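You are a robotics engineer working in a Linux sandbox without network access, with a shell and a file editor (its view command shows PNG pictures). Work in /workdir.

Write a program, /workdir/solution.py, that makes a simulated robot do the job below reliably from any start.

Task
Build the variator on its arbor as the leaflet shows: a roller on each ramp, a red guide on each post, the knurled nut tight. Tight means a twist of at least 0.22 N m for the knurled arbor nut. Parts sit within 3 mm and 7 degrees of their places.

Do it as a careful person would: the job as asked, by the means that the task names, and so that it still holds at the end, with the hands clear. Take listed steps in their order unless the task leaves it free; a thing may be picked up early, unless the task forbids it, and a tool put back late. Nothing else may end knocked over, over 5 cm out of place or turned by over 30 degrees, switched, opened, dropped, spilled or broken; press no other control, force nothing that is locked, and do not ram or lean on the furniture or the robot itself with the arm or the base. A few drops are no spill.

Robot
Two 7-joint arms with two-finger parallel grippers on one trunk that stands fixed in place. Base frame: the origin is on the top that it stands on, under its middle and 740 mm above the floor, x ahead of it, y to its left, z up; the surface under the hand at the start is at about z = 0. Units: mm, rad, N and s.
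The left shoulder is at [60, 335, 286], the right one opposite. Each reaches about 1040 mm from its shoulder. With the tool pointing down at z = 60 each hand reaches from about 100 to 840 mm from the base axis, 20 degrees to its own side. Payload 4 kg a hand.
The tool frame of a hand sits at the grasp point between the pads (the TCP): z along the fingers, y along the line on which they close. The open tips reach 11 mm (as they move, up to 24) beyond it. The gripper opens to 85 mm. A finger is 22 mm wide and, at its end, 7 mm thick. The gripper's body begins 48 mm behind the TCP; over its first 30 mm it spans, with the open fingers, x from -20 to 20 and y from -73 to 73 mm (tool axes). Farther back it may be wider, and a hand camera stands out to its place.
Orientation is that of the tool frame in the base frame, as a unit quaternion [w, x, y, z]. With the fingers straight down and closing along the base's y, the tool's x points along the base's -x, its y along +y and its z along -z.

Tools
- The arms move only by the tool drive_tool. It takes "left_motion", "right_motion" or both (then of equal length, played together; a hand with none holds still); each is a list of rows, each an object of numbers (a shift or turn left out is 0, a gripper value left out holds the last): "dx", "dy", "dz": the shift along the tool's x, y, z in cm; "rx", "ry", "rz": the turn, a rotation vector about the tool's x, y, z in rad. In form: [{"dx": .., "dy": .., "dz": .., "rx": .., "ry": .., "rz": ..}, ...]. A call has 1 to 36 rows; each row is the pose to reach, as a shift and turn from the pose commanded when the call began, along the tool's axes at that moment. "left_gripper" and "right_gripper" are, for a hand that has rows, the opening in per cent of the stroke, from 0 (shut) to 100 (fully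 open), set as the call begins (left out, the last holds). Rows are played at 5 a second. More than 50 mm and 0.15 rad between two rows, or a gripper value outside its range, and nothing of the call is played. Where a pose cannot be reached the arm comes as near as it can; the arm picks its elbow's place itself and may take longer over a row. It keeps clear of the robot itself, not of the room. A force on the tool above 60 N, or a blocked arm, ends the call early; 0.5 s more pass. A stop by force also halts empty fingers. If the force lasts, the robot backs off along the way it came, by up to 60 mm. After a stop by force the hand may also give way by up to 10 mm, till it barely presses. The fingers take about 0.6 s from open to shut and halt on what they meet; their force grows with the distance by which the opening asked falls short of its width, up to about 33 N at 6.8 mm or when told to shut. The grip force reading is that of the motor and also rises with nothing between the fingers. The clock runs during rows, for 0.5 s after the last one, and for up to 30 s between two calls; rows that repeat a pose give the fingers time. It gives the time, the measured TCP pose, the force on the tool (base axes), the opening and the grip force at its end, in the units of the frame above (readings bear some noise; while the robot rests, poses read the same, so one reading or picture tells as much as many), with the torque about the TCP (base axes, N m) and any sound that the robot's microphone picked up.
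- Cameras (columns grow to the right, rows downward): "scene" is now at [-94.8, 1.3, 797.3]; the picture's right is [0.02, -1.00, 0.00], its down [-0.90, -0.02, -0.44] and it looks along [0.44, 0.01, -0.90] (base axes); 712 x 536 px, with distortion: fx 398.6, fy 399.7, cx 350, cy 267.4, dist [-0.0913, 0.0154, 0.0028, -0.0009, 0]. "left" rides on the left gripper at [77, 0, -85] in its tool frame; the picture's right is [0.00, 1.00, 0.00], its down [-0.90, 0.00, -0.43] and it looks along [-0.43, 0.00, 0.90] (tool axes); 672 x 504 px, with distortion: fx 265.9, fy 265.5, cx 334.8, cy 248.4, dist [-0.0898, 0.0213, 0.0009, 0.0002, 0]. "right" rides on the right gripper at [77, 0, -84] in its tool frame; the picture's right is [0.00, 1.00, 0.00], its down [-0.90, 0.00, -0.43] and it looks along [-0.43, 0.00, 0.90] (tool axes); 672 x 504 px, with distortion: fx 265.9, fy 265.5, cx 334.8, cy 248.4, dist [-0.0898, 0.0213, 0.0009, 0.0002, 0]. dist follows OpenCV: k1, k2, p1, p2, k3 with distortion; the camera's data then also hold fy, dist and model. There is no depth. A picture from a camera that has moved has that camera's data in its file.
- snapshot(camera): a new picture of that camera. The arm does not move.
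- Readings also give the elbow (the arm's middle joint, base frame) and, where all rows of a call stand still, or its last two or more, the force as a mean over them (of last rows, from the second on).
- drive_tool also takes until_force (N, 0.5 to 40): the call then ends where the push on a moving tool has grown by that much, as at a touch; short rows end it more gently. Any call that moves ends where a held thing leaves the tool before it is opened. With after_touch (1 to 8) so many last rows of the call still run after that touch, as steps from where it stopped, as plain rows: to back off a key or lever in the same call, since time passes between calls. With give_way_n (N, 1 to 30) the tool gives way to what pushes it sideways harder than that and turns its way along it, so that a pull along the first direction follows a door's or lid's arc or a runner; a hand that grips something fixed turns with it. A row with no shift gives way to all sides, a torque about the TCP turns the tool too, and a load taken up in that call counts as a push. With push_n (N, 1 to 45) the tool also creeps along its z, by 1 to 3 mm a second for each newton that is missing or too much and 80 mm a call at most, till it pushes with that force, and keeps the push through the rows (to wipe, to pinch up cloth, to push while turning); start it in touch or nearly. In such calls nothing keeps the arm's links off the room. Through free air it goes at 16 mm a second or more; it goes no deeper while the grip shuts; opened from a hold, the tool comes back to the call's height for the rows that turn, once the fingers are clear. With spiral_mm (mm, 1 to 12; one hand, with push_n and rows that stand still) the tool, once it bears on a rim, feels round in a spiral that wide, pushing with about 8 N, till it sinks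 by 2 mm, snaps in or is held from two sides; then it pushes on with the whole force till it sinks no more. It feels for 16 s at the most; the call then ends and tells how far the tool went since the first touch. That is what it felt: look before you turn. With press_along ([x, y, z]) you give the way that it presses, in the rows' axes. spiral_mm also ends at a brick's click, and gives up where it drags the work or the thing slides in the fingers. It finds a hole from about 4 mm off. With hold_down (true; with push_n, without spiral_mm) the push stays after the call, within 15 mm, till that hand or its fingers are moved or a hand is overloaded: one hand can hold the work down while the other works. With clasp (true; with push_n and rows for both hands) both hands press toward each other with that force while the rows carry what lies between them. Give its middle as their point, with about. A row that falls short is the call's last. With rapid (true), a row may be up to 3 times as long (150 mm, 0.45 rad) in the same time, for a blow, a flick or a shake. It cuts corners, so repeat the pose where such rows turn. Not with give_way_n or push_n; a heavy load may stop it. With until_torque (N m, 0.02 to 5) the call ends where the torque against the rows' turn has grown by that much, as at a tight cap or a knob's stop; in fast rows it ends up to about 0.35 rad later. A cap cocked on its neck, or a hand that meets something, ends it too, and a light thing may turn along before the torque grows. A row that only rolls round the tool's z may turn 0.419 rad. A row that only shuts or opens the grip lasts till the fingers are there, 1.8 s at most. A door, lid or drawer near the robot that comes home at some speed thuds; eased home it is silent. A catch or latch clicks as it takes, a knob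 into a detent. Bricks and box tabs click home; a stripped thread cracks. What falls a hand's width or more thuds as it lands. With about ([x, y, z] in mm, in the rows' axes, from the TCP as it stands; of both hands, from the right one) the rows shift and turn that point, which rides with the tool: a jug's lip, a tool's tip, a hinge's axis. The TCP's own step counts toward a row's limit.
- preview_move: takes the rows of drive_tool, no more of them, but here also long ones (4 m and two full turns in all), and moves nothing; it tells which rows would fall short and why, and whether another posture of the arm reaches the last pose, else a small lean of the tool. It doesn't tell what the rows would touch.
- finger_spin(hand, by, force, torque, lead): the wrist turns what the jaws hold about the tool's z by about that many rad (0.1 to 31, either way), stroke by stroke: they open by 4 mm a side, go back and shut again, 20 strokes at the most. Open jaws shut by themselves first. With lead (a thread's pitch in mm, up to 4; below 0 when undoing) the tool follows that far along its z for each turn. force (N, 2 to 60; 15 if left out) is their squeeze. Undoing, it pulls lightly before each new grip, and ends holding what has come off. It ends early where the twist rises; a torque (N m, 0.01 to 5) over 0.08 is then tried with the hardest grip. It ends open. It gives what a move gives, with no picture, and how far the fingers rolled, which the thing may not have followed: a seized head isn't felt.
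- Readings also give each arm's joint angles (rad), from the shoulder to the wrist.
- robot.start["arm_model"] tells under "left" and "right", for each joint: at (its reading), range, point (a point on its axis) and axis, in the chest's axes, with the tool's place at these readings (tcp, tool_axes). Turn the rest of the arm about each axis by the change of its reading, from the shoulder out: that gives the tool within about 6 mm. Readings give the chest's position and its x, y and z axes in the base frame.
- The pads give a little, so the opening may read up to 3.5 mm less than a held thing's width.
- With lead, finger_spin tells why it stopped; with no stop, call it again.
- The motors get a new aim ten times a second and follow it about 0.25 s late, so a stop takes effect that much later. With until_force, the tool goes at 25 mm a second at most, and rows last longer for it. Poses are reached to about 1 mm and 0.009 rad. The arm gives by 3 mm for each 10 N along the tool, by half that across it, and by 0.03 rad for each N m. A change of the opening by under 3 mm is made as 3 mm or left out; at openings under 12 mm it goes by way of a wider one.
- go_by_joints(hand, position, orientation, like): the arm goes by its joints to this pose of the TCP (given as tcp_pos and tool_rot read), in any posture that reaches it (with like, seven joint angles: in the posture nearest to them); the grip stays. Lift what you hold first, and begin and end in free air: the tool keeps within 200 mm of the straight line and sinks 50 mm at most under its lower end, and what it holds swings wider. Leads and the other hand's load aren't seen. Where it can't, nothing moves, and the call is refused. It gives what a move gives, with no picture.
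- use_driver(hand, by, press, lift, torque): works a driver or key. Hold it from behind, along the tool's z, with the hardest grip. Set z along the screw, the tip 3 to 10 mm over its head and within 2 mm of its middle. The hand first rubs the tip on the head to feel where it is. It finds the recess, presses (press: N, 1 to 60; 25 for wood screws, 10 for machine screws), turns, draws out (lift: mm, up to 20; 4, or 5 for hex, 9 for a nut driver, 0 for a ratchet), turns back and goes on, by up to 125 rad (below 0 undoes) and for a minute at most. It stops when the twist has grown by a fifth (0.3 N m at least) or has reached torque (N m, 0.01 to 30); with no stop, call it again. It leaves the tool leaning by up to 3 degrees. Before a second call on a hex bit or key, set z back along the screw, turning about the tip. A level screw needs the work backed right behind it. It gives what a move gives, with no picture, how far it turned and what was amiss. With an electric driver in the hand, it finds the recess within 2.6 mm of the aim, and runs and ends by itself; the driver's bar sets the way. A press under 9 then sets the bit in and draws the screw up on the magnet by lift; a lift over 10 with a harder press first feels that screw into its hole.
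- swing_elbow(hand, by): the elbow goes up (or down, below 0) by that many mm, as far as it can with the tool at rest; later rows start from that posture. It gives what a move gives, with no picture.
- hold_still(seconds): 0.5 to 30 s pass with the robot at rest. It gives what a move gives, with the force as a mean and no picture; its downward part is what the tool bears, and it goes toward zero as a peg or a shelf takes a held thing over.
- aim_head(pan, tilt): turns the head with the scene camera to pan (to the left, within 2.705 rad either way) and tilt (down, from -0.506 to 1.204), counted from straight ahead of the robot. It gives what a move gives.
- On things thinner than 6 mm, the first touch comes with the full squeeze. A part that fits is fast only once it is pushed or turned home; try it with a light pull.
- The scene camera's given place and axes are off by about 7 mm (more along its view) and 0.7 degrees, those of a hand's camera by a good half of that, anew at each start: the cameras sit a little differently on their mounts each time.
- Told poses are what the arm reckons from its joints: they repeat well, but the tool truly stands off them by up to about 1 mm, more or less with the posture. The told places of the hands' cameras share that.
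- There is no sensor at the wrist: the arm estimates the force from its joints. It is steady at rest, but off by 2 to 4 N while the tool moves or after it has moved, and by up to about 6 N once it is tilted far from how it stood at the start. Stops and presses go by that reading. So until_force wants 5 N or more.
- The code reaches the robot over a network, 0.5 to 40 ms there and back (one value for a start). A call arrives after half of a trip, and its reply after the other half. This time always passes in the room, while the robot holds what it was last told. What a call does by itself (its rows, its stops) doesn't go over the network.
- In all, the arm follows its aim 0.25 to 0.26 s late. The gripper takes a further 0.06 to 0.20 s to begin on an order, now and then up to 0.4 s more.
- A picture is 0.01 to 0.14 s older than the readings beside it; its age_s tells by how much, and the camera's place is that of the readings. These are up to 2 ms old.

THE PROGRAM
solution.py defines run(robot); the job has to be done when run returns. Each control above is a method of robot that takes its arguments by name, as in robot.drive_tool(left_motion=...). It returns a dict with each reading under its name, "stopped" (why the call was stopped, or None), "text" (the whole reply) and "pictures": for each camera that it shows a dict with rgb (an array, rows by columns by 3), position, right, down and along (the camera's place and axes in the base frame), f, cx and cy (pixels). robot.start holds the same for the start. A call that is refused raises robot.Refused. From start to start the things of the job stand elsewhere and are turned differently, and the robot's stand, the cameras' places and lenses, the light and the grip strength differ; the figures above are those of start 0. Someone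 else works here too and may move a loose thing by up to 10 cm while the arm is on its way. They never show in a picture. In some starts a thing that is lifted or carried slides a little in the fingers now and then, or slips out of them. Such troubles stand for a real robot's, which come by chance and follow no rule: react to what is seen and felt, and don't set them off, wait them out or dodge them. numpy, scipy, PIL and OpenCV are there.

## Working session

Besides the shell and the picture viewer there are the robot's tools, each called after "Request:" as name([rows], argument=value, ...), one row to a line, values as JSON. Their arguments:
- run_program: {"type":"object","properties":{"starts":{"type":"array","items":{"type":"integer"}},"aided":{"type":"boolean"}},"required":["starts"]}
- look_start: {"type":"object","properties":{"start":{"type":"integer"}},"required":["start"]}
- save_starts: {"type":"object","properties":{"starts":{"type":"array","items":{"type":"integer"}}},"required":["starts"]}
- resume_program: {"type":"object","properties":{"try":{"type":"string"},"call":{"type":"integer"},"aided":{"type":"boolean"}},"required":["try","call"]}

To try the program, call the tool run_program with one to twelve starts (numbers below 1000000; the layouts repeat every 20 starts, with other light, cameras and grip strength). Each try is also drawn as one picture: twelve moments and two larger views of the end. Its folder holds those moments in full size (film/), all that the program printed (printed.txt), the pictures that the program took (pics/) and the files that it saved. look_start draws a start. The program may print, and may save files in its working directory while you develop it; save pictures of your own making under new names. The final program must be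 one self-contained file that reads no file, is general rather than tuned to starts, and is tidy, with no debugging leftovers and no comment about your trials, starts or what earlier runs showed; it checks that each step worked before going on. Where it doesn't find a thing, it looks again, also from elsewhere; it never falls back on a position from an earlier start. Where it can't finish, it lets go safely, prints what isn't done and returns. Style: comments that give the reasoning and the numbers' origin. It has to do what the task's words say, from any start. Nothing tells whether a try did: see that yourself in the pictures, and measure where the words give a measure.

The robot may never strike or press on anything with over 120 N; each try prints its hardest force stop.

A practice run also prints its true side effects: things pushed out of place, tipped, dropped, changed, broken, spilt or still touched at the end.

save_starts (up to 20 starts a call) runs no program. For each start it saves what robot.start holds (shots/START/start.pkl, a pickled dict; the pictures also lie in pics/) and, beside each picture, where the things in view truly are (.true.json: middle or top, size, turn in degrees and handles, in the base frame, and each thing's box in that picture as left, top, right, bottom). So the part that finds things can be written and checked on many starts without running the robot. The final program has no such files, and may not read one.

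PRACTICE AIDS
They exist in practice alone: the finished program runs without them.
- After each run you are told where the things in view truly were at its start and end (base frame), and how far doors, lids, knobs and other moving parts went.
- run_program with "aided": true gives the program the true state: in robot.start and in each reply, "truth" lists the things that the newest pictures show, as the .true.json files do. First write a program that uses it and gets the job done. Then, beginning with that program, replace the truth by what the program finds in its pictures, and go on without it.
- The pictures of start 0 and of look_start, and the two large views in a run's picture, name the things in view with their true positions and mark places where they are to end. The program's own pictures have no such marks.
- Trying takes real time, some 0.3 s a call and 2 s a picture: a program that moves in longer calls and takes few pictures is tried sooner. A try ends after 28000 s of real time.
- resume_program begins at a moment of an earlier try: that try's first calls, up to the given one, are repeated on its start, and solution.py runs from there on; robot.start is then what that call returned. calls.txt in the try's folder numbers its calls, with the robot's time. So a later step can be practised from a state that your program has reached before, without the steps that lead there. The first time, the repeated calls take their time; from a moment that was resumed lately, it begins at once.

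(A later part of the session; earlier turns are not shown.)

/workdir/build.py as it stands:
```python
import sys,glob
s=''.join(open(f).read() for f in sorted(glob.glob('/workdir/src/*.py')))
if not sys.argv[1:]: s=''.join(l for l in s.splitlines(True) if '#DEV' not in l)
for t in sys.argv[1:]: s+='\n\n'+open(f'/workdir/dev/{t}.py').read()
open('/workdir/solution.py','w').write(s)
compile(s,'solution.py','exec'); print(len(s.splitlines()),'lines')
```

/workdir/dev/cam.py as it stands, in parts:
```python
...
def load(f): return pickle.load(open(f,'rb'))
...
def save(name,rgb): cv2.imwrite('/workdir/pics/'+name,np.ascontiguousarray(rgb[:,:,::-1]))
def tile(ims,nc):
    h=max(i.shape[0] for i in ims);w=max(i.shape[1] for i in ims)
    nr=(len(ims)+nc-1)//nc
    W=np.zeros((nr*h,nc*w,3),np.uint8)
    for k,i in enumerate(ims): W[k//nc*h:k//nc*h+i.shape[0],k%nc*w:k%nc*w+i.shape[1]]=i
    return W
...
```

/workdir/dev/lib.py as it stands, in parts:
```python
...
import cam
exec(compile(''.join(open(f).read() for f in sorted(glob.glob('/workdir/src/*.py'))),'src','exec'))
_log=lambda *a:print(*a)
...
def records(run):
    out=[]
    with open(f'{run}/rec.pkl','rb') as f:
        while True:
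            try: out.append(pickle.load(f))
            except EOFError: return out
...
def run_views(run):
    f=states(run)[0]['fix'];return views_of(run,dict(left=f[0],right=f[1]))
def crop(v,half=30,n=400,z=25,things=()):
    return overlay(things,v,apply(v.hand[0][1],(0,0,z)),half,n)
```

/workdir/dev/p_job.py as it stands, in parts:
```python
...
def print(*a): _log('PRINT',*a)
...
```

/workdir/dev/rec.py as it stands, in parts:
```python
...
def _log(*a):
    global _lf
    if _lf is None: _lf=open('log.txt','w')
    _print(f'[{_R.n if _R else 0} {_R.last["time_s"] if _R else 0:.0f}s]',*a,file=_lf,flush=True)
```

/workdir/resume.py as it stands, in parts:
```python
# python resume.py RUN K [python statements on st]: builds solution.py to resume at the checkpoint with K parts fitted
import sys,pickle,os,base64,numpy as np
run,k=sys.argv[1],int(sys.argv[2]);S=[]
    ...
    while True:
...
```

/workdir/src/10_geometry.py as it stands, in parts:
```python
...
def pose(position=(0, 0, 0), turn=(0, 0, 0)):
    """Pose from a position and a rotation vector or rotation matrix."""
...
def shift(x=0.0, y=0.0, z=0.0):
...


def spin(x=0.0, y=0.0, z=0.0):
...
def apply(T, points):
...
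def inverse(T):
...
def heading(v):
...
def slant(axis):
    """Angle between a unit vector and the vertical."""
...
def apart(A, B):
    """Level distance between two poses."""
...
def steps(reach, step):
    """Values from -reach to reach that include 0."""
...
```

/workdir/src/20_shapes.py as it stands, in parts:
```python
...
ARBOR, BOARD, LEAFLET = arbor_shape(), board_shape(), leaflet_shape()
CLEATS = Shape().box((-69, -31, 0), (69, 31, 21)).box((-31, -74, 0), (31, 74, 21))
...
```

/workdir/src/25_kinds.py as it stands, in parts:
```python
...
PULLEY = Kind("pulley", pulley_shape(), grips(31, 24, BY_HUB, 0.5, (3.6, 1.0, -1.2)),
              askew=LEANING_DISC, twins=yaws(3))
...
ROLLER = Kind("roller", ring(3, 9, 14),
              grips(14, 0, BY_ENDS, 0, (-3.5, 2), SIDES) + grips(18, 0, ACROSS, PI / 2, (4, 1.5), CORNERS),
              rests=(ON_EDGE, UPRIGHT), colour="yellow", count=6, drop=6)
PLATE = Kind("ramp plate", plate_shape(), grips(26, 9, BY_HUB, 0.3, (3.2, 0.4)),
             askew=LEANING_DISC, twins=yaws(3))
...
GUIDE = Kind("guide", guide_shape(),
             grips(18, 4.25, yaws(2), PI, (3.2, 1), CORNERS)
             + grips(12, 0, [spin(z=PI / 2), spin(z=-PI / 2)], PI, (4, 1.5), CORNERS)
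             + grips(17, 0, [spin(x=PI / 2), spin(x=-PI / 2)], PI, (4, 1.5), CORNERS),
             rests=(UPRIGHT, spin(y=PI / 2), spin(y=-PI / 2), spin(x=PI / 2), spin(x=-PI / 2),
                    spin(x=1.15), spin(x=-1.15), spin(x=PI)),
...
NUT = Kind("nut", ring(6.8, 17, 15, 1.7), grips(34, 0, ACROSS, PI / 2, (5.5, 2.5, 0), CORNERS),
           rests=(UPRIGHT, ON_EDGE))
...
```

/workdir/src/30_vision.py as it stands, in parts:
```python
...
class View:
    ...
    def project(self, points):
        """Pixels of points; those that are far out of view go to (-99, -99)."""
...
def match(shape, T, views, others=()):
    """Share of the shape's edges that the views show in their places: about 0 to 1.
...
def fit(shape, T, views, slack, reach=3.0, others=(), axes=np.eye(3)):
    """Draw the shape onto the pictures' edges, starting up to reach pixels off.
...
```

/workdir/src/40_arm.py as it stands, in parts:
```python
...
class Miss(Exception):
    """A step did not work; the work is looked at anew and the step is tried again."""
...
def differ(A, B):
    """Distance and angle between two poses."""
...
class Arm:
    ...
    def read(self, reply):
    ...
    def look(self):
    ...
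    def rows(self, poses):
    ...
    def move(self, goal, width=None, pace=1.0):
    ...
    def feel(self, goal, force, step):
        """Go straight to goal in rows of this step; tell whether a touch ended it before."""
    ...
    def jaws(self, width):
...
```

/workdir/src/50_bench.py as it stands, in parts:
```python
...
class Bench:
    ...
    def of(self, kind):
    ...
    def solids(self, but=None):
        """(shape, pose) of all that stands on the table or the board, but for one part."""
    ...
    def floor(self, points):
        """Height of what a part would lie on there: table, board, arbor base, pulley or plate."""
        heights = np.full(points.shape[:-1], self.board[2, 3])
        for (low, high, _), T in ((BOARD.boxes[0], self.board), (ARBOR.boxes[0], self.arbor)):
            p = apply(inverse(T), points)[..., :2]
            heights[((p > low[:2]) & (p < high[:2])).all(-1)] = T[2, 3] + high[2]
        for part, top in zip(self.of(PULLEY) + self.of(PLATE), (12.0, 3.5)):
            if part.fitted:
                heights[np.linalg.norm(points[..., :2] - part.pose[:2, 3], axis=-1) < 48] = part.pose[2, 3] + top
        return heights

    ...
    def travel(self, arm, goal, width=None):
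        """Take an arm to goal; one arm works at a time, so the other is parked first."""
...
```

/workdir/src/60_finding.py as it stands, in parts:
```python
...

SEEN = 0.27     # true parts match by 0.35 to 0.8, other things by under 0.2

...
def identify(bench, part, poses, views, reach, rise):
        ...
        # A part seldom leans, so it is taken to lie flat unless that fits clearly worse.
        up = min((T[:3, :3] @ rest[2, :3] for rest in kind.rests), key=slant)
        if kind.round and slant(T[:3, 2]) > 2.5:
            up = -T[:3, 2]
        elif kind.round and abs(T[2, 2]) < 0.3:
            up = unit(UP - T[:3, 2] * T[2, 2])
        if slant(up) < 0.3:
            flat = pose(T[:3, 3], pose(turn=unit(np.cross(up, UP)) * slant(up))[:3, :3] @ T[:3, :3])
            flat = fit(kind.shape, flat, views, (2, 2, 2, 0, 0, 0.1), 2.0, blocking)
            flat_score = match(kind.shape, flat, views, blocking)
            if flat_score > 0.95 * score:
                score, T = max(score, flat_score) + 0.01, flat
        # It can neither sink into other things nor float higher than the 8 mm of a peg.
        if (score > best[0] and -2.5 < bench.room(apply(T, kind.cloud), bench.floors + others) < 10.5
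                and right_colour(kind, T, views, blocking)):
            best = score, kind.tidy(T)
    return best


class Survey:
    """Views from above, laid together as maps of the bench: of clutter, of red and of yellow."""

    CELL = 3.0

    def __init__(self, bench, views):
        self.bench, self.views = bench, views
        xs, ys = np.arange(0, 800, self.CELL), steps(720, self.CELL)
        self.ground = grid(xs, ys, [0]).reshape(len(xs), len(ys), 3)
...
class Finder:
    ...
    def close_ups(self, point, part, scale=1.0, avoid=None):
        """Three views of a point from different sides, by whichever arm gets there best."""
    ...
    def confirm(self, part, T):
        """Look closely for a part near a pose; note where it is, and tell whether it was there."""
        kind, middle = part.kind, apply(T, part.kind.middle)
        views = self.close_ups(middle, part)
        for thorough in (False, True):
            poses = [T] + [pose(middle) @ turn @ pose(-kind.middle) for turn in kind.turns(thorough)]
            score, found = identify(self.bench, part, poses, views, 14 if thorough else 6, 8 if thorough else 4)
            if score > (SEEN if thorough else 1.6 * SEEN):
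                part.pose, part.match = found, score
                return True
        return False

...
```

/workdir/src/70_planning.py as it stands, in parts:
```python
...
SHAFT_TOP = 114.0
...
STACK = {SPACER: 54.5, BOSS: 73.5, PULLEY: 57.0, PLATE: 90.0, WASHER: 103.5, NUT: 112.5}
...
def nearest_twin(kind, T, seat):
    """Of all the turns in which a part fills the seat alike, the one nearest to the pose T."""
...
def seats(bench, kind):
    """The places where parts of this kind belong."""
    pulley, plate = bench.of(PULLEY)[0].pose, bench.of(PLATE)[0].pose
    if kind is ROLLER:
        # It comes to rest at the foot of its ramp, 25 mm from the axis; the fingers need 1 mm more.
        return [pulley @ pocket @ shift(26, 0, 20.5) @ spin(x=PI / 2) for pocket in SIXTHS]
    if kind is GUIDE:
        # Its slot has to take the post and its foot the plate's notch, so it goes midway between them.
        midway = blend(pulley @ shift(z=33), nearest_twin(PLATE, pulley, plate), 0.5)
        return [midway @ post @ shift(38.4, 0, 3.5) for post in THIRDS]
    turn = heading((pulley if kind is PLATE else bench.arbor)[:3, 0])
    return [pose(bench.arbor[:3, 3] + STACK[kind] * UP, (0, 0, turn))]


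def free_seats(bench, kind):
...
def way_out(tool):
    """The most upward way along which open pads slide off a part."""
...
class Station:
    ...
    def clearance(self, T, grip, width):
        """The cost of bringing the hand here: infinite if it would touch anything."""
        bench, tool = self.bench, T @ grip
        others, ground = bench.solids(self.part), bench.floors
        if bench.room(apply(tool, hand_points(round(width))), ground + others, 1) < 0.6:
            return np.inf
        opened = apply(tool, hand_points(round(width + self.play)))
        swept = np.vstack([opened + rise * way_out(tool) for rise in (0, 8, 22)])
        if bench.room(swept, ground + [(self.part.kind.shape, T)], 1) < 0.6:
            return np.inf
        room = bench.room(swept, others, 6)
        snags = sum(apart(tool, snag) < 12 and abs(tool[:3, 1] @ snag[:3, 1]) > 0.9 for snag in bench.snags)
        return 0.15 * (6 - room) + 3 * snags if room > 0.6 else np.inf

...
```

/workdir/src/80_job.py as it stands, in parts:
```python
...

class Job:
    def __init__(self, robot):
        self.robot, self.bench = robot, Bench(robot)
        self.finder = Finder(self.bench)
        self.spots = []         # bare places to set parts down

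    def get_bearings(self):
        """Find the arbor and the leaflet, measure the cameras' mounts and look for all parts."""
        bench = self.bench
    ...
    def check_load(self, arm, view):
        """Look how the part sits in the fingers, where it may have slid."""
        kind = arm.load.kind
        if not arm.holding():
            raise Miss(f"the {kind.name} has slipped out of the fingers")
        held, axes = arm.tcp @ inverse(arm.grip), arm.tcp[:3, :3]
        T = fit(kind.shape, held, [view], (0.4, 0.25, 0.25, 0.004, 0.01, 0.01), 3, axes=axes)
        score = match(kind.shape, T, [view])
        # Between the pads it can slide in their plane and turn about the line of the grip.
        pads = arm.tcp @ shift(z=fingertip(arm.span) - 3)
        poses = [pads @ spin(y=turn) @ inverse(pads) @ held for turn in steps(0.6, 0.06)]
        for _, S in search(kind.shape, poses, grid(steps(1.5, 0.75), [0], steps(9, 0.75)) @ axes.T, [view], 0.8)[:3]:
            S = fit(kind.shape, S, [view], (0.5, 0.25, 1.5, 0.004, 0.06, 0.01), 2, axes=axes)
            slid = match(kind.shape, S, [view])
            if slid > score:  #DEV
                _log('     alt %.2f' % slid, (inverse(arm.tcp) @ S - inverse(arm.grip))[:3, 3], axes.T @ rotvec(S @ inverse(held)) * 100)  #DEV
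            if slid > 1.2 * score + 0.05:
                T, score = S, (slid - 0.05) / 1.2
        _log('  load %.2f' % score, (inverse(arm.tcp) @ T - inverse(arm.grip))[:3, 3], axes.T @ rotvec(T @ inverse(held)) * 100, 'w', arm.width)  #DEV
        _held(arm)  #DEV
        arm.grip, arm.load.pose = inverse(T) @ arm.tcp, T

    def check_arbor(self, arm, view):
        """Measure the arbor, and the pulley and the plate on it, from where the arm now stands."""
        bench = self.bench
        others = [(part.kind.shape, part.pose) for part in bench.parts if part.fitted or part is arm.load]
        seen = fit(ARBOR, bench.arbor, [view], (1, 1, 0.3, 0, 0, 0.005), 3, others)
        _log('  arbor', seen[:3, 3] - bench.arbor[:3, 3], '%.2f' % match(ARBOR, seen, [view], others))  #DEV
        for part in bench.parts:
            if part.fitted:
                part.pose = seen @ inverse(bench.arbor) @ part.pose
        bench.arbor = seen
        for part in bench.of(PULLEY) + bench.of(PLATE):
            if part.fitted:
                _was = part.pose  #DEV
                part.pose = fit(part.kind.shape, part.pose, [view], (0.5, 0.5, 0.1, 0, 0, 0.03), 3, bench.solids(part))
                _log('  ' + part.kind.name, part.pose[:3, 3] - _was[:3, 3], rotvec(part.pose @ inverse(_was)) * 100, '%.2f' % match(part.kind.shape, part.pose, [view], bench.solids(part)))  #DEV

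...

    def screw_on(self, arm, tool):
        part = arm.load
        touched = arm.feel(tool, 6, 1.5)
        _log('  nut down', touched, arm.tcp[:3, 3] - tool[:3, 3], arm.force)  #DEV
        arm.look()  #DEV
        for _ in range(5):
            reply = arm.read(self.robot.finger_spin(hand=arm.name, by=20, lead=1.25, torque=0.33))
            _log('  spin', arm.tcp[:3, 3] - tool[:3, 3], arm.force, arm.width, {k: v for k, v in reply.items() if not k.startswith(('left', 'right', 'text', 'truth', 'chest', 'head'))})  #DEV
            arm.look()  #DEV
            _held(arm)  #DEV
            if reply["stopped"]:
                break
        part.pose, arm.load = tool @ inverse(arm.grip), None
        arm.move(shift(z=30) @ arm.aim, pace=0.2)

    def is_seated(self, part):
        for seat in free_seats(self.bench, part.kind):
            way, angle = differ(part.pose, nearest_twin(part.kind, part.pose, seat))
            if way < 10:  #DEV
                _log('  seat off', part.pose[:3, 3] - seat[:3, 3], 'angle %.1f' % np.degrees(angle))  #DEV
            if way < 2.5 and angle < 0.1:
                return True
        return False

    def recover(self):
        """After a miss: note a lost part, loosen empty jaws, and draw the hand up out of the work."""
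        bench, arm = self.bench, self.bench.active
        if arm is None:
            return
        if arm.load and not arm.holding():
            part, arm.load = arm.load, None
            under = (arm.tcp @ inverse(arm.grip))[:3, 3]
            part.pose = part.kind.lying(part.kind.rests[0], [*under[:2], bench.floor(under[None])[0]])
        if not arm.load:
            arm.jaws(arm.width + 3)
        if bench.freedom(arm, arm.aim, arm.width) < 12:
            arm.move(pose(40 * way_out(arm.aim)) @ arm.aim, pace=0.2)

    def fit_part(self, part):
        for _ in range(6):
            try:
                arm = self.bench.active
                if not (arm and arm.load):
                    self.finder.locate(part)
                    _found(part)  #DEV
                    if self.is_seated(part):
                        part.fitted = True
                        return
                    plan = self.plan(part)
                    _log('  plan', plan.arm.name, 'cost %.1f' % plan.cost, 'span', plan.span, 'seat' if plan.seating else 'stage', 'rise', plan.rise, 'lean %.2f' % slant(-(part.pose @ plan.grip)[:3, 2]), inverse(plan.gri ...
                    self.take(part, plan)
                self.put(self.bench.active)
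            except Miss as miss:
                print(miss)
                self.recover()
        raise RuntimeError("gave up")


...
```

View /workdir/pics/a.png

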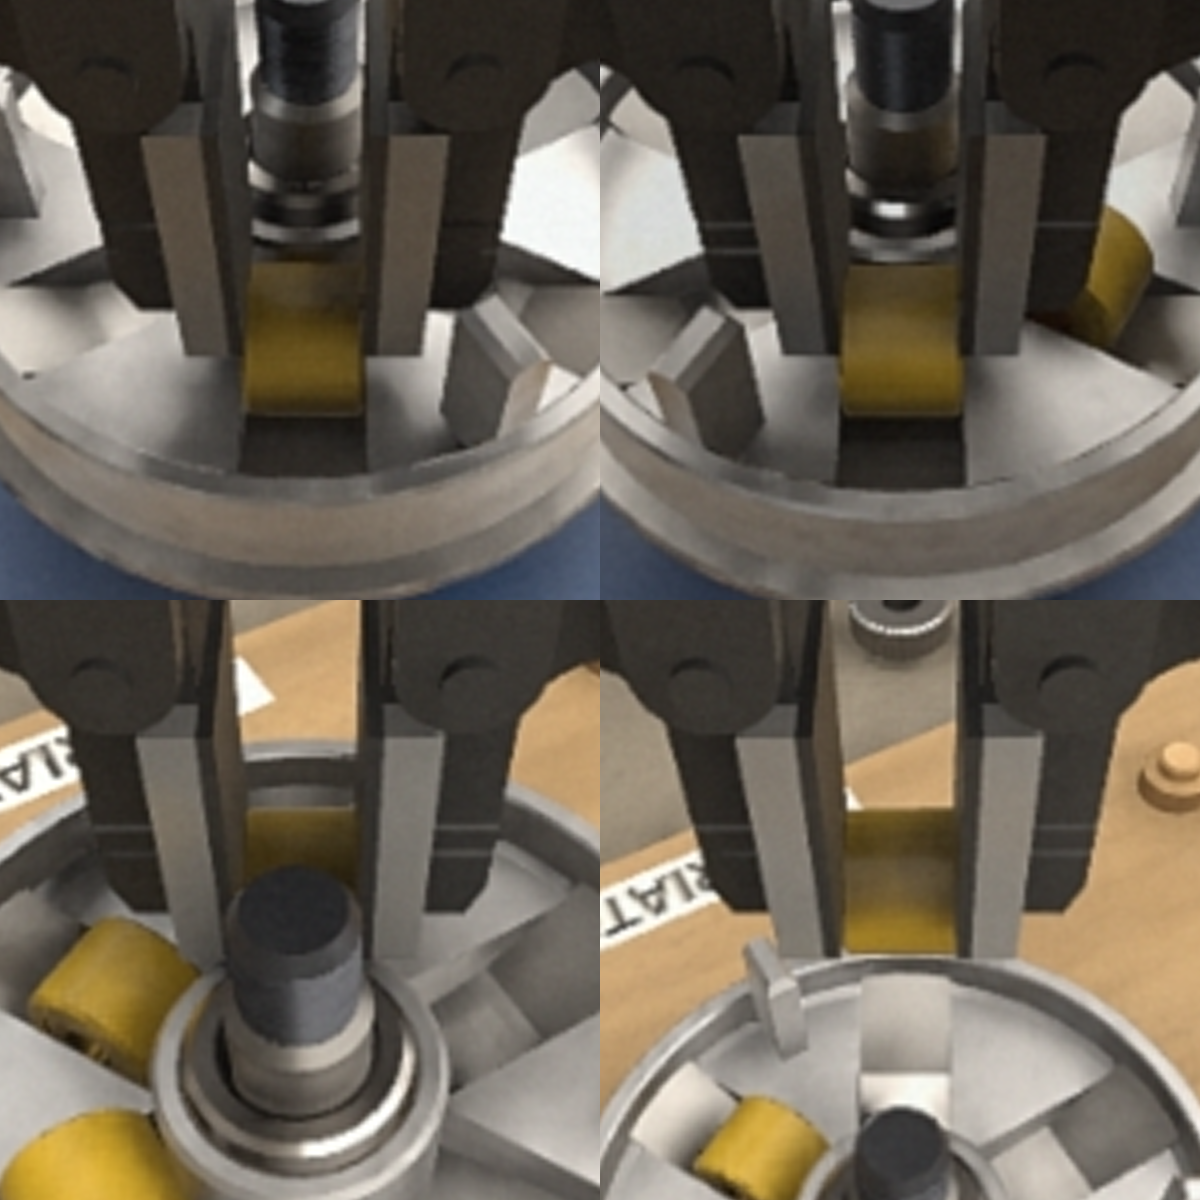

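```bash
cd /workdir && python - <<'E'
def sub(p,*pairs):
    p='/workdir/src/'+p;s=open(p).read()
    for a,b in pairs:
        assert a in s,a
        s=s.replace(a,b)
    open(p,'w').write(s)
open('/workdir/dev/ed.py','w').write('''def sub(p,*pairs):
    p='/workdir/src/'+p;s=open(p).read()
    for a,b in pairs:
        assert a in s,a
        s=s.replace(a,b)
    open(p,'w').write(s)
def between(p,a,b,new):
    p='/workdir/src/'+p;s=open(p).read()
    i=s.index(a);j=s.index(b,i) if b else len(s)
    open(p,'w').write(s[:i]+new+s[j:])
''')
exec(open('/workdir/dev/ed.py').read())
sub('70_planning.py',("shift(26, 0, 20.5)","shift(26.5, 0, 20.3)"),("the fingers need 1 mm more","the fingers need 1.5 mm more"),
    ("ground + others, 1) < 0.6","ground + others, 1) < 0.4"),("T)], 1) < 0.6","T)], 1) < 0.4"),("if room > 0.6 else","if room > 0.4 else"))
sub('50_bench.py',("(12.0, 3.5)","(11.3, 3.5)"))
sub('60_finding.py',('''            flat = fit(kind.shape, flat, views, (2, 2, 2, 0, 0, 0.1), 2.0, blocking)
''','''            flat = fit(kind.shape, flat, views, (2, 2, 2, 0, 0, 0.1), 2.0, blocking)
            # What it lies on, the floor or a peg, gives its height better than the pictures do.
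            gap = apply(flat, kind.cloud)[:, 2].min() - bench.floor(flat[None, :3, 3])[0]
            for rest in (0, PEG):
                if abs(gap - rest) < 1.8:
                    flat = fit(kind.shape, shift(z=rest - gap) @ flat, views, (2, 2, 0.1, 0, 0, 0.1), 2.0, blocking)
'''),("float higher than the 8 mm of a peg","float higher than a peg"),("others) < 10.5","others) < PEG + 2.5"),
("SEEN = 0.27 ","PEG = 8.0       # some parts are laid out on pegs this high\nSEEN = 0.27 "))
sub('80_job.py',('''            if slid > score:  #DEV
''','''            # A shift along the line of sight hardly shows, and a small part can be fitted wrongly that way.
            shown = view.project(apply(nearest_twin(kind, T, S), kind.cloud)) - view.project(apply(T, kind.cloud))
            if np.linalg.norm(shown, axis=1).mean() < 2.5:
                continue
            if slid > score:  #DEV
'''))
between('80_job.py',"        others = [(part.kind.shape, part.pose) for part in bench.parts if part.fitted or","        for part in bench.of(PULLEY) + bench.of(PLATE):",'''        shape, known = (PULLEY.shape, bench.of(PULLEY)[0].pose) if arm.load.kind is ROLLER else (ARBOR, bench.arbor)
        others = [thing for thing in bench.solids() if thing[0] not in (shape, CLEATS)]
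        moved = pose((fit(shape, known, [view], (1, 1, 0.2, 0, 0, 0.01), 3, others) - known)[:3, 3])
        _log('  stack', moved[:3, 3])  #DEV
        bench.arbor = moved @ bench.arbor
        for part in bench.parts:
            if part.fitted:
                part.pose = moved @ part.pose
''')
between('80_job.py',"    def is_seated(self, part):","    def recover(self):",'''    def note_if_seated(self, part):
        """Mark a part as fitted if it was seen well within the 3 mm and 7 degrees of a free seat."""
        kind = part.kind
        for seat in free_seats(self.bench, kind):
            seat = nearest_twin(kind, part.pose, seat @ shift(-1.3 * (kind is ROLLER)))
            way, angle = differ(part.pose, seat)
            if way < 10:  #DEV
                _log('  seat off', part.pose[:3, 3] - seat[:3, 3], 'angle %.1f' % np.degrees(angle))  #DEV
            if way < 2.3 and angle < 0.1:
                turn = heading((part.pose @ inverse(seat))[:3, 0]) * (kind in (PULLEY, PLATE))
                part.pose, part.fitted = seat @ spin(z=turn), True
        return part.fitted

''')
sub('80_job.py',('''                    if self.is_seated(part):
                        part.fitted = True
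''','''                    if self.note_if_seated(part):
'''))
E
python resume.py 011_start0 5 "st['parts'][1][0][:2,3]=st['parts'][2][0][:2,3];st['arbor'][:2,3]=st['parts'][2][0][:2,3]"
```

```text
1665 lines
checkpoint at call 255
```

Request:
resume_program(try="011_start0", call=254, aided=true)

```text
start 0: the program ran to its end; ended at 532 s after 216 calls; force stops 0; side effects: none; picture: runs/014_start0/film.png
truly, at the start (base frame, mm): brass spacer middle [265.0, 230.0, 23.0], turned -90.0 degrees; drive boss middle [188.0, 66.0, 17.0], turned 124.0 degrees; variator pulley middle [395.0, 280.0, 33.0], turned -90.0 degrees; roller weight middle [255.0, -40.0, 21.0], turned -90.0 degrees; roller weight middle [255.0, -95.0, 21.0], turned -90.0 degrees; roller weight middle [255.0, -150.0, 21.0], turned -90.0 degrees; roller weight middle [310.0, -40.0, 21.0], turned -90.0 degrees; roller weight middle [310.0, -95.0, 21.0], turned -90.0 degrees; roller weight middle [310.0, -150.0, 21.0], turned -90.0 degrees; ramp plate middle [415.0, -80.0, 26.0], turned -90.0 degrees; slide guide middle [213.0, -167.0, 21.0], turned 121.0 degrees; slide guide middle [363.0, -280.0, 6.0], turned -138.0 degrees; slide guide middle [433.0, -236.0, 21.0], turned -19.0 degrees; arbor washer middle [435.0, -185.0, 22.0], turned -90.0 degrees; knurled arbor nut middle [156.0, 203.0, 8.0], turned 162.0 degrees; variator leaflet middle [609.0, 69.0, 133.0], turned -88.0 degrees
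truly, at the end (base frame, mm): drive boss middle [360.0, 89.0, 74.0], turned 152.0 degrees; variator pulley middle [360.0, 89.0, 78.0], turned -96.0 degrees; roller weight middle [383.0, 99.0, 77.0], turned -156.0 degrees; roller weight middle [323.0, -303.0, 7.0], turned -126.0 degrees; roller weight middle [337.0, 78.0, 77.0], turned -156.0 degrees; roller weight middle [380.0, 74.0, 77.0], turned -39.0 degrees; roller weight middle [340.0, 104.0, 77.0], turned 142.0 degrees; roller weight middle [357.0, 64.0, 77.0], turned -96.0 degrees; ramp plate middle [415.0, -80.0, 26.0], turned -90.0 degrees; slide guide middle [213.0, -167.0, 21.0], turned 121.0 degrees; slide guide middle [381.0, -298.0, 6.0], turned -137.0 degrees; slide guide middle [433.0, -236.0, 21.0], turned -19.0 degrees; arbor washer middle [435.0, -185.0, 22.0], turned -90.0 degrees; knurled arbor nut middle [156.0, 203.0, 8.0], turned 162.0 degrees; variator arbor middle [360.0, 89.0, 63.0], turned -90.0 degrees; variator parts board middle [350.0, 90.0, 13.0], turned -90.0 degrees
 ~~~~^^^^^^^
  File "solution.py", line 1592, in run
    job.fit_part(part)
    ~~~~~~~~~~~~^^^^^^
  File "solution.py", line 1581, in fit_part
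    raise RuntimeError("gave up")
RuntimeError: gave up

calls 215 real 306 s cpu 79 s
```

```bash
cd /workdir && cut -c1-190 runs/014_start0/log.txt | grep -v -E "opened|held|  grip|hover" | head -90
```

```text
[0 294s] CHECKPOINT 5 missing [] cpu 0
[9 299s] FOUND roller [255.33 -95.44  20.71] tilt 90 yaw -179.4 m 0.59 true-est [-0.33  0.44  0.29] tilt 90 yaw -90.0
[9 299s]   plan left cost 2.5 span 14 seat rise 5.25 lean 0.00 [ 4.   -0.   27.98]
[29 316s] PRINT The roller is not where it was; looking round there.
[38 324s] PRINT Looking for the roller all over the bench.
[79 386s] FOUND roller [310.05 -95.16  20.77] tilt 90 yaw -1.6 m 0.57 true-est [-0.05  0.16  0.23] tilt 90 yaw -90.0
[79 386s]   plan right cost 2.7 span 14 seat rise 5.25 lean 0.00 [-4.   -0.   27.98]
[90 400s]   load 0.12 [ 0.1   0.   -0.01] [-0.   -0.    0.02] w 14.0
[90 400s]   stack [-0.43  0.44  0.18]
[90 400s]   pulley [-0.    0.    0.03] [-0.    0.    0.05] 0.77
[90 400s]   put seat [336.63 103.04  83.14] rise 5.25 lean 0.00
[92 404s]   down False [ 0.27 -0.33 -0.67] [0.3 1.1 0.7]
[104 413s] FOUND roller [337.85 100.33  78.78] tilt 86 yaw -117.1 m 0.49 true-est [-0.85  0.67 -1.78] tilt 91 yaw 150.0
[104 413s]   seat off [ 0.09 -2.06  0.89] angle 5.1
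[104 413s] CHECKPOINT 6 missing [] cpu 54
[113 419s] FOUND roller [309.93 -40.32  21.46] tilt 87 yaw 179.5 m 0.61 true-est [ 0.07  0.32 -0.46] tilt 90 yaw -90.0
[113 419s]   plan right cost 2.9 span 14 seat rise 5.25 lean 0.05 [-4.   -0.   27.98]
[124 432s]   load 0.12 [-0.18 -0.   -0.01] [-0.01  0.    0.04] w 14.0
[124 432s]   stack [-0.06 -0.16  0.33]
[124 432s]   pulley [-0.01 -0.01  0.07] [-0.    0.    4.57] 0.80
[124 432s]   put seat [383.03  77.4   83.55] rise 5.25 lean 0.01
[126 436s]   down False [-0.53 -0.42 -0.09] [0.  0.4 0.4]
[138 446s] FOUND roller [381.99  78.41  78.29] tilt 90 yaw -117.6 m 0.52 true-est [ 0.01 -0.41 -1.29] tilt 90 yaw -28.0
[138 446s]   seat off [ 0.11  0.42 -0.01] angle 0.2
[138 446s] CHECKPOINT 7 missing [] cpu 56
[147 452s] FOUND roller [254.76 -40.06  21.67] tilt 86 yaw 177.0 m 0.59 true-est [ 0.24  0.06 -0.67] tilt 90 yaw -90.0
[147 452s]   plan right cost 2.9 span 14 seat rise 5.25 lean 0.07 [ 4.   -0.   27.98]
[158 464s]   load 0.39 [-0.23  0.22 -0.08] [-0.01 -0.    0.44] w 14.4
[158 464s]   stack [0.36 0.33 0.03]
[158 464s]   pulley [0.02 0.03 0.  ] [ 0.   -0.   -0.38] 0.79
[158 464s]   put seat [382.27 104.14  82.82] rise 4.5 lean 0.00
[160 468s]   down False [0.08 0.13 2.05] [ 1.3 -0.6  3.9]
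[162 484s]   spiral [ 3.38 -0.77 -3.65] [ 0.3 -0.3  1.3]
[174 492s] FOUND roller [382.97  98.5   78.23] tilt 90 yaw -64.8 m 0.55 true-est [ 0.03  0.5  -1.23] tilt 90 yaw -156.0
[174 492s]   seat off [ 1.8  -4.94 -0.1 ] angle 7.2
[174 492s] PRINT no way was found to move the roller
[184 500s] FOUND roller [382.95  98.74  78.25] tilt 90 yaw 115.0 m 0.57 true-est [ 0.05  0.26 -1.25] tilt 90 yaw -156.0
[184 500s]   seat off [ 1.77 -4.7  -0.07] angle 7.4
[184 500s] PRINT no way was found to move the roller
[194 509s] FOUND roller [383.    98.82  78.23] tilt 90 yaw -65.1 m 0.55 true-est [ 0.    0.18 -1.23] tilt 90 yaw -156.0
[194 509s]   seat off [ 1.82 -4.63 -0.09] angle 7.5
[194 509s] PRINT no way was found to move the roller
[204 518s] FOUND roller [383.05  98.57  78.21] tilt 90 yaw 114.9 m 0.56 true-est [-0.05  0.43 -1.21] tilt 90 yaw -156.0
[204 518s]   seat off [ 1.87 -4.87 -0.12] angle 7.5
[204 518s] PRINT no way was found to move the roller
[214 527s] FOUND roller [382.85  98.79  78.21] tilt 90 yaw 114.9 m 0.55 true-est [ 0.15  0.21 -1.21] tilt 90 yaw -156.0
[214 527s]   seat off [ 1.67 -4.65 -0.12] angle 7.5
[214 527s] PRINT no way was found to move the roller
[215 532s] Traceback (most recent call last):
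  File "solution.py", line 1662, in run
    try: _run(robot)
         ~~~~^^^^^^^
  File "solution.py", line 1592, in run
    job.fit_part(part)
    ~~~~~~~~~~~~^^^^^^
  File "solution.py", line 1581, in fit_part
    raise RuntimeError("gave up")
RuntimeError: gave up
```

```bash
cd /workdir && cut -c1-190 runs/014_start0/log.txt | sed -n 2,16p; python - <<'E'
exec(open('/workdir/dev/lib.py').read())
R=records('runs/014_start0')
for n in range(10,24):
    name,kw,r=R[n];print(n,name,r.get('time_s'),r.get('left_tcp_pos'),r.get('left_width'),r.get('stopped'),r.get('sound'),[ (x['centre'],x['tilt']) for x in r.get('truth') or [] if 'roller' in x['name'] and x['centre'][1]<-60])
print([k for k in R[16][2]])
o=[]
for n,(name,kw,r) in enumerate(R):
    for x in r.get('truth') or []:
        if 'pulley' in x['name'] and x['centre'][2]>70 and (not o or o[-1][1:]!=(x['yaw'],x['tilt'])): o.append((n,x['yaw'],x['tilt']))
print(o)
V=run_views('runs/014_start0')
cam.save('a.png',cam.tile([crop(V[n],36,400) for n in (12,17,90,93,158,161,163,124,127)],3))
E
```

```text
[9 299s] FOUND roller [255.33 -95.44  20.71] tilt 90 yaw -179.4 m 0.59 true-est [-0.33  0.44  0.29] tilt 90 yaw -90.0
[9 299s]   plan left cost 2.5 span 14 seat rise 5.25 lean 0.00 [ 4.   -0.   27.98]
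[12 301s]   hover [0.11 0.25 0.02] score 0.56
[15 306s]   grip [-0.21 -0.01 -0.11] width 14.0 14 [ 2.7 -0.6  1.9]
[17 308s]      held true-est [ 0.2   0.43 -0.37] tilt 90 yaw -90.0 est tilt 90
[19 310s]    stop: drive_tool stopped in row 9 (left hand): the held thing left the tool; the commanded pose is now the measured one
[19 310s] PRINT the left arm was held up: stopped in row 9 (left hand): the held thing left the tool; the commanded pose is now the measured one
[29 316s] PRINT The roller is not where it was; looking round there.
[38 324s] PRINT Looking for the roller all over the bench.
[79 386s] FOUND roller [310.05 -95.16  20.77] tilt 90 yaw -1.6 m 0.57 true-est [-0.05  0.16  0.23] tilt 90 yaw -90.0
[79 386s]   plan right cost 2.7 span 14 seat rise 5.25 lean 0.00 [-4.   -0.   27.98]
[82 389s]   hover [ 0.03 -0.65  0.  ] score 0.57
[85 393s]   grip [ 0.24  0.   -0.35] width 14.0 14 [ 1.2 -0.7  0.8]
[87 396s]      held true-est [ 0.53 -0.43 -0.64] tilt 90 yaw -92.0 est tilt 90
[90 400s]   load 0.12 [ 0.1   0.   -0.01] [-0.   -0.    0.02] w 14.0
10 preview_move None None None None None [([255.0, -95.0, 21.0], 90), ([310.0, -95.0, 21.0], 90)]
11 drive_tool 301.4 [255.3, -91.6, 80.9] 20.4 None None [([255.0, -95.0, 21.0], 90), ([310.0, -95.0, 21.0], 90)]
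12 snapshot None None None None None [([255.0, -95.0, 21.0], 90), ([310.0, -95.0, 21.0], 90)]
13 drive_tool 302.6 [255.1, -90.9, 74.2] 20.4 None None [([255.0, -95.0, 21.0], 90), ([310.0, -95.0, 21.0], 90)]
14 drive_tool 304.5 [255.2, -91.2, 48.5] 20.4 None None [([255.0, -95.0, 21.0], 90), ([310.0, -95.0, 21.0], 90)]
15 drive_tool 305.6 [255.2, -91.2, 48.6] 14.0 None None [([255.0, -95.0, 21.0], 90), ([310.0, -95.0, 21.0], 90)]
16 drive_tool 307.8 [255.4, -90.8, 79.4] 14.0 None None [([255.0, -95.0, 52.0], 90), ([310.0, -95.0, 21.0], 90)]
17 snapshot None None None None None [([255.0, -95.0, 52.0], 90), ([310.0, -95.0, 21.0], 90)]
18 preview_move None None None None None [([255.0, -95.0, 52.0], 90), ([310.0, -95.0, 21.0], 90)]
19 drive_tool 310.1 [364.1, 46.4, 163.4] 0.0 stopped in row 9 (left hand): the held thing left the tool; the commanded pose is now the measured one None [([366.0, -213.0, 21.0], 92), ([310.0, -95.0, 21.0], 90)]
20 drive_tool 311.4 [364.0, 46.6, 163.6] 2.0 None None [([323.0, -303.0, 7.0], 180), ([310.0, -95.0, 21.0], 90)]
21 preview_move None None None None None [([323.0, -303.0, 7.0], 180), ([310.0, -95.0, 21.0], 90)]
22 drive_tool 313.7 [309.6, 62.4, 142.4] 85.2 None None [([323.0, -303.0, 7.0], 180), ([310.0, -95.0, 21.0], 90)]
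23 snapshot None None None None None [([323.0, -303.0, 7.0], 180), ([310.0, -95.0, 21.0], 90)]
['stopped', 'text', 'time_s', 'left_tcp_pos', 'left_tool_rot', 'left_force', 'left_moment', 'left_width', 'left_grasp_force', 'left_joint angles', 'left_elbow', 'right_tcp_pos', 'right_tool_rot', 'right_force', 'right_moment', 'right_width', 'right_grasp_force', 'right_joint angles', 'right_elbow', "left joints allow a turn about the tool's z of", 'chest position', 'chest axes', 'head pan, tilt', 'truth', 'pictures']
[(0, -90.0, 0), (94, -87.0, 0), (160, -87.0, 1), (162, -90.0, 1), (164, -91.0, 1), (165, -96.0, 0)]
```

View /workdir/pics/a.png

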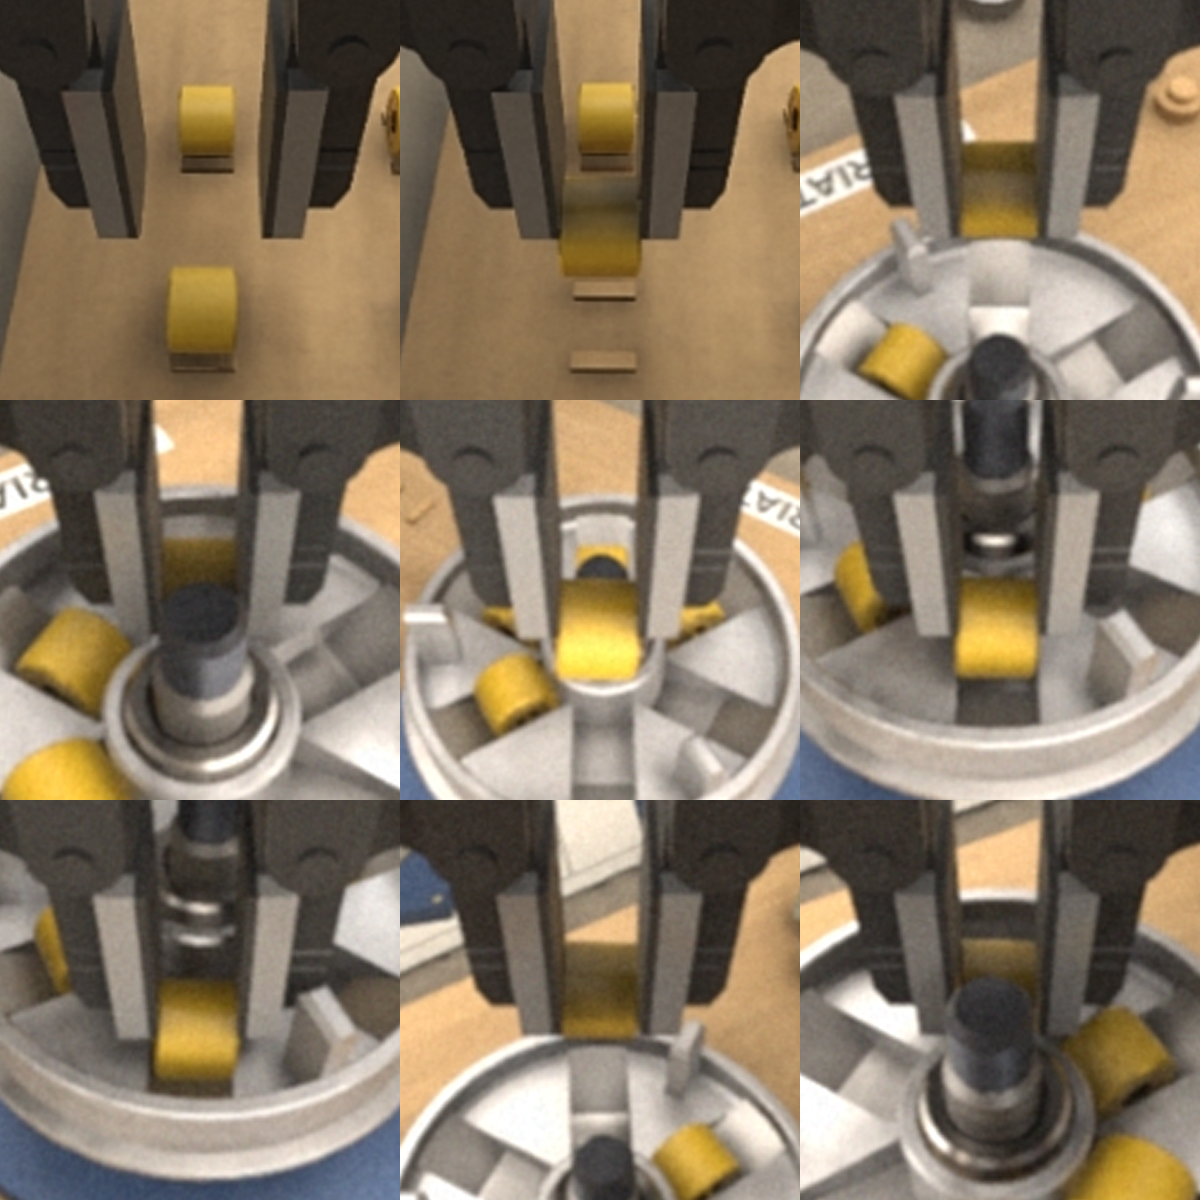

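```bash
cd /workdir && python - <<'E'
exec(open('/workdir/dev/ed.py').read())
sub('60_finding.py',("            if flat_score > 0.95 * score:","            if flat_score > (0.95 if slant(up) > 0.12 else 0.8) * score:"),
('''class Survey:''','''def track_stack(bench, views):
    """Measure the fitted pulley and plate anew: they turn freely, and take rollers and guides along."""
    for kind, riders in ((PULLEY, ROLLER), (PLATE, GUIDE)):
        part = bench.of(kind)[0]
        if part.fitted:
            others = bench.solids(part)
            turned = [part.pose @ spin(z=turn) for turn in steps(0.3, 0.03)]
            T = max(turned, key=lambda T: match(kind.shape, T, views, others))
            T = fit(kind.shape, T, views, (0.5, 0.5, 0.1, 0, 0, 0.03), 3, others)
            _log('  ' + kind.name, T[:3, 3] - part.pose[:3, 3], '%.1f -> %.1f deg' % (np.degrees(heading(part.pose[:3, 0])), np.degrees(heading(T[:3, 0]))), '%.2f' % match(kind.shape, T, views, others))  #DEV
            for rider in bench.of(riders):
                if rider.fitted:
                    rider.pose = T @ inverse(part.pose) @ rider.pose
            part.pose = T


class Survey:'''),
('''        views = self.close_ups(middle, part)
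''','''        views = self.close_ups(middle, part)
        if apart(T, self.bench.arbor) < 60:
            track_stack(self.bench, views)
'''))
between('80_job.py',"        for part in bench.of(PULLEY) + bench.of(PLATE):","    def screw_on(",'''        track_stack(bench, [view])

    def aim_at(self, arm, plan):
        """Look at the load and its goal, and give the tool's pose for letting go."""
        part, view, seat = arm.load, arm.look(), plan.goal
        self.check_load(arm, view)
        if plan.seating:
            self.check_arbor(arm, view)
            seat = min(free_seats(self.bench, part.kind), key=lambda S: apart(S, plan.goal))
        return shift(z=plan.rise) @ nearest_twin(part.kind, part.pose, seat) @ arm.grip

    def lower(self, arm, tool):
        """Line up above a pose and go down to it; tell by how much the tool stays above it."""
        arm.move(shift(z=max(arm.aim[2, 3] - tool[2, 3] - 3, 0)) @ tool, pace=0.2)
        # A millimetre more than needed makes sure that the part bears, or that its bevel guides it in.
        touched = arm.feel(shift(z=-1) @ tool, 12, 4)
        _log('  down', touched, arm.tcp[:3, 3] - tool[:3, 3], arm.force)  #DEV
        return arm.tcp[2, 3] - tool[2, 3]

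    def insert(self, arm, plan, tool):
        """Bring the load down into its seat."""
        kind = arm.load.kind
        if kind in STACK:
            # The shaft stands firm, so a part that catches on it can feel its way round.
            short = self.lower(arm, tool)
            for _ in range(3):
                if short < 1.5:
                    return
                arm.look()  #DEV
                arm.read(self.robot.drive_tool(**arm.rows([arm.aim]), push_n=10, spiral_mm=3,
                                               press_along=(-arm.aim[2, :3]).tolist()))
                short = arm.tcp[2, 3] - tool[2, 3]
                _log('  spiral', arm.tcp[:3, 3] - tool[:3, 3], arm.force)  #DEV
            if short < 1.5:
                return
        else:
            # The pulley would only be dragged round by that, so the part is lifted and aimed anew.
            for outward, sideways in NUDGES:
                radial = spin(z=heading((plan.goal - self.bench.arbor)[:3, 3]))
                if self.lower(arm, pose(apply(radial, (outward, sideways, 0))) @ tool) < 1.2:
                    return
                arm.look()  #DEV
                arm.move(shift(z=9) @ arm.aim, pace=0.2)
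                tool = self.aim_at(arm, plan)
        raise Miss(f"the {kind.name} did not go into its seat")

    def put(self, arm):
        bench, part = self.bench, arm.load
        plan = self.plan(part, arm)
        foot = apply(plan.goal, part.kind.cloud)[:, 2].min()
        height = bench.arbor[2, 3] + SHAFT_TOP + 9 - foot if plan.seating else 25
        bench.travel(arm, shift(z=height) @ plan.goal @ arm.grip)
        tool = self.aim_at(arm, plan)
        _log('  put', 'seat' if plan.seating else 'stage', (tool @ inverse(arm.grip))[:3, 3], 'rise', plan.rise, 'lean %.2f' % slant(-tool[:3, 2]))  #DEV
        if not plan.seating:
            self.lower(arm, shift(z=0.7) @ tool)
            part.staged += 1
        elif part.kind is NUT:
            return self.screw_on(arm, tool)
        else:
            self.insert(arm, plan, tool)
        arm.look()  #DEV
        part.pose, arm.load = shift(z=-plan.rise) @ tool @ inverse(arm.grip), None
        arm.jaws(arm.span + plan.play)
        arm.move(pose(max(height, 25) * way_out(arm.aim)) @ arm.aim, pace=0.2)

''')
sub('80_job.py',("class Job:","""# Outward and sideways offsets of the aim, for further tries at a seat with half a millimetre of play.
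NUDGES = [(0, 0), (0, 0), (0, 0.7), (0, -0.7), (0.8, 0), (-0.8, 0), (0.8, 1.2), (0.8, -1.2)]


class Job:"""),
("        part = arm.load\n        touched = arm.feel(tool, 6, 1.5)","        part = arm.load\n        arm.move(shift(z=arm.aim[2, 3] - tool[2, 3] - 3) @ tool, pace=0.2)\n        touched = arm.feel(tool, 6, 1.5)"))
E
python build.py rec p_job
```

```text
1713 lines
```

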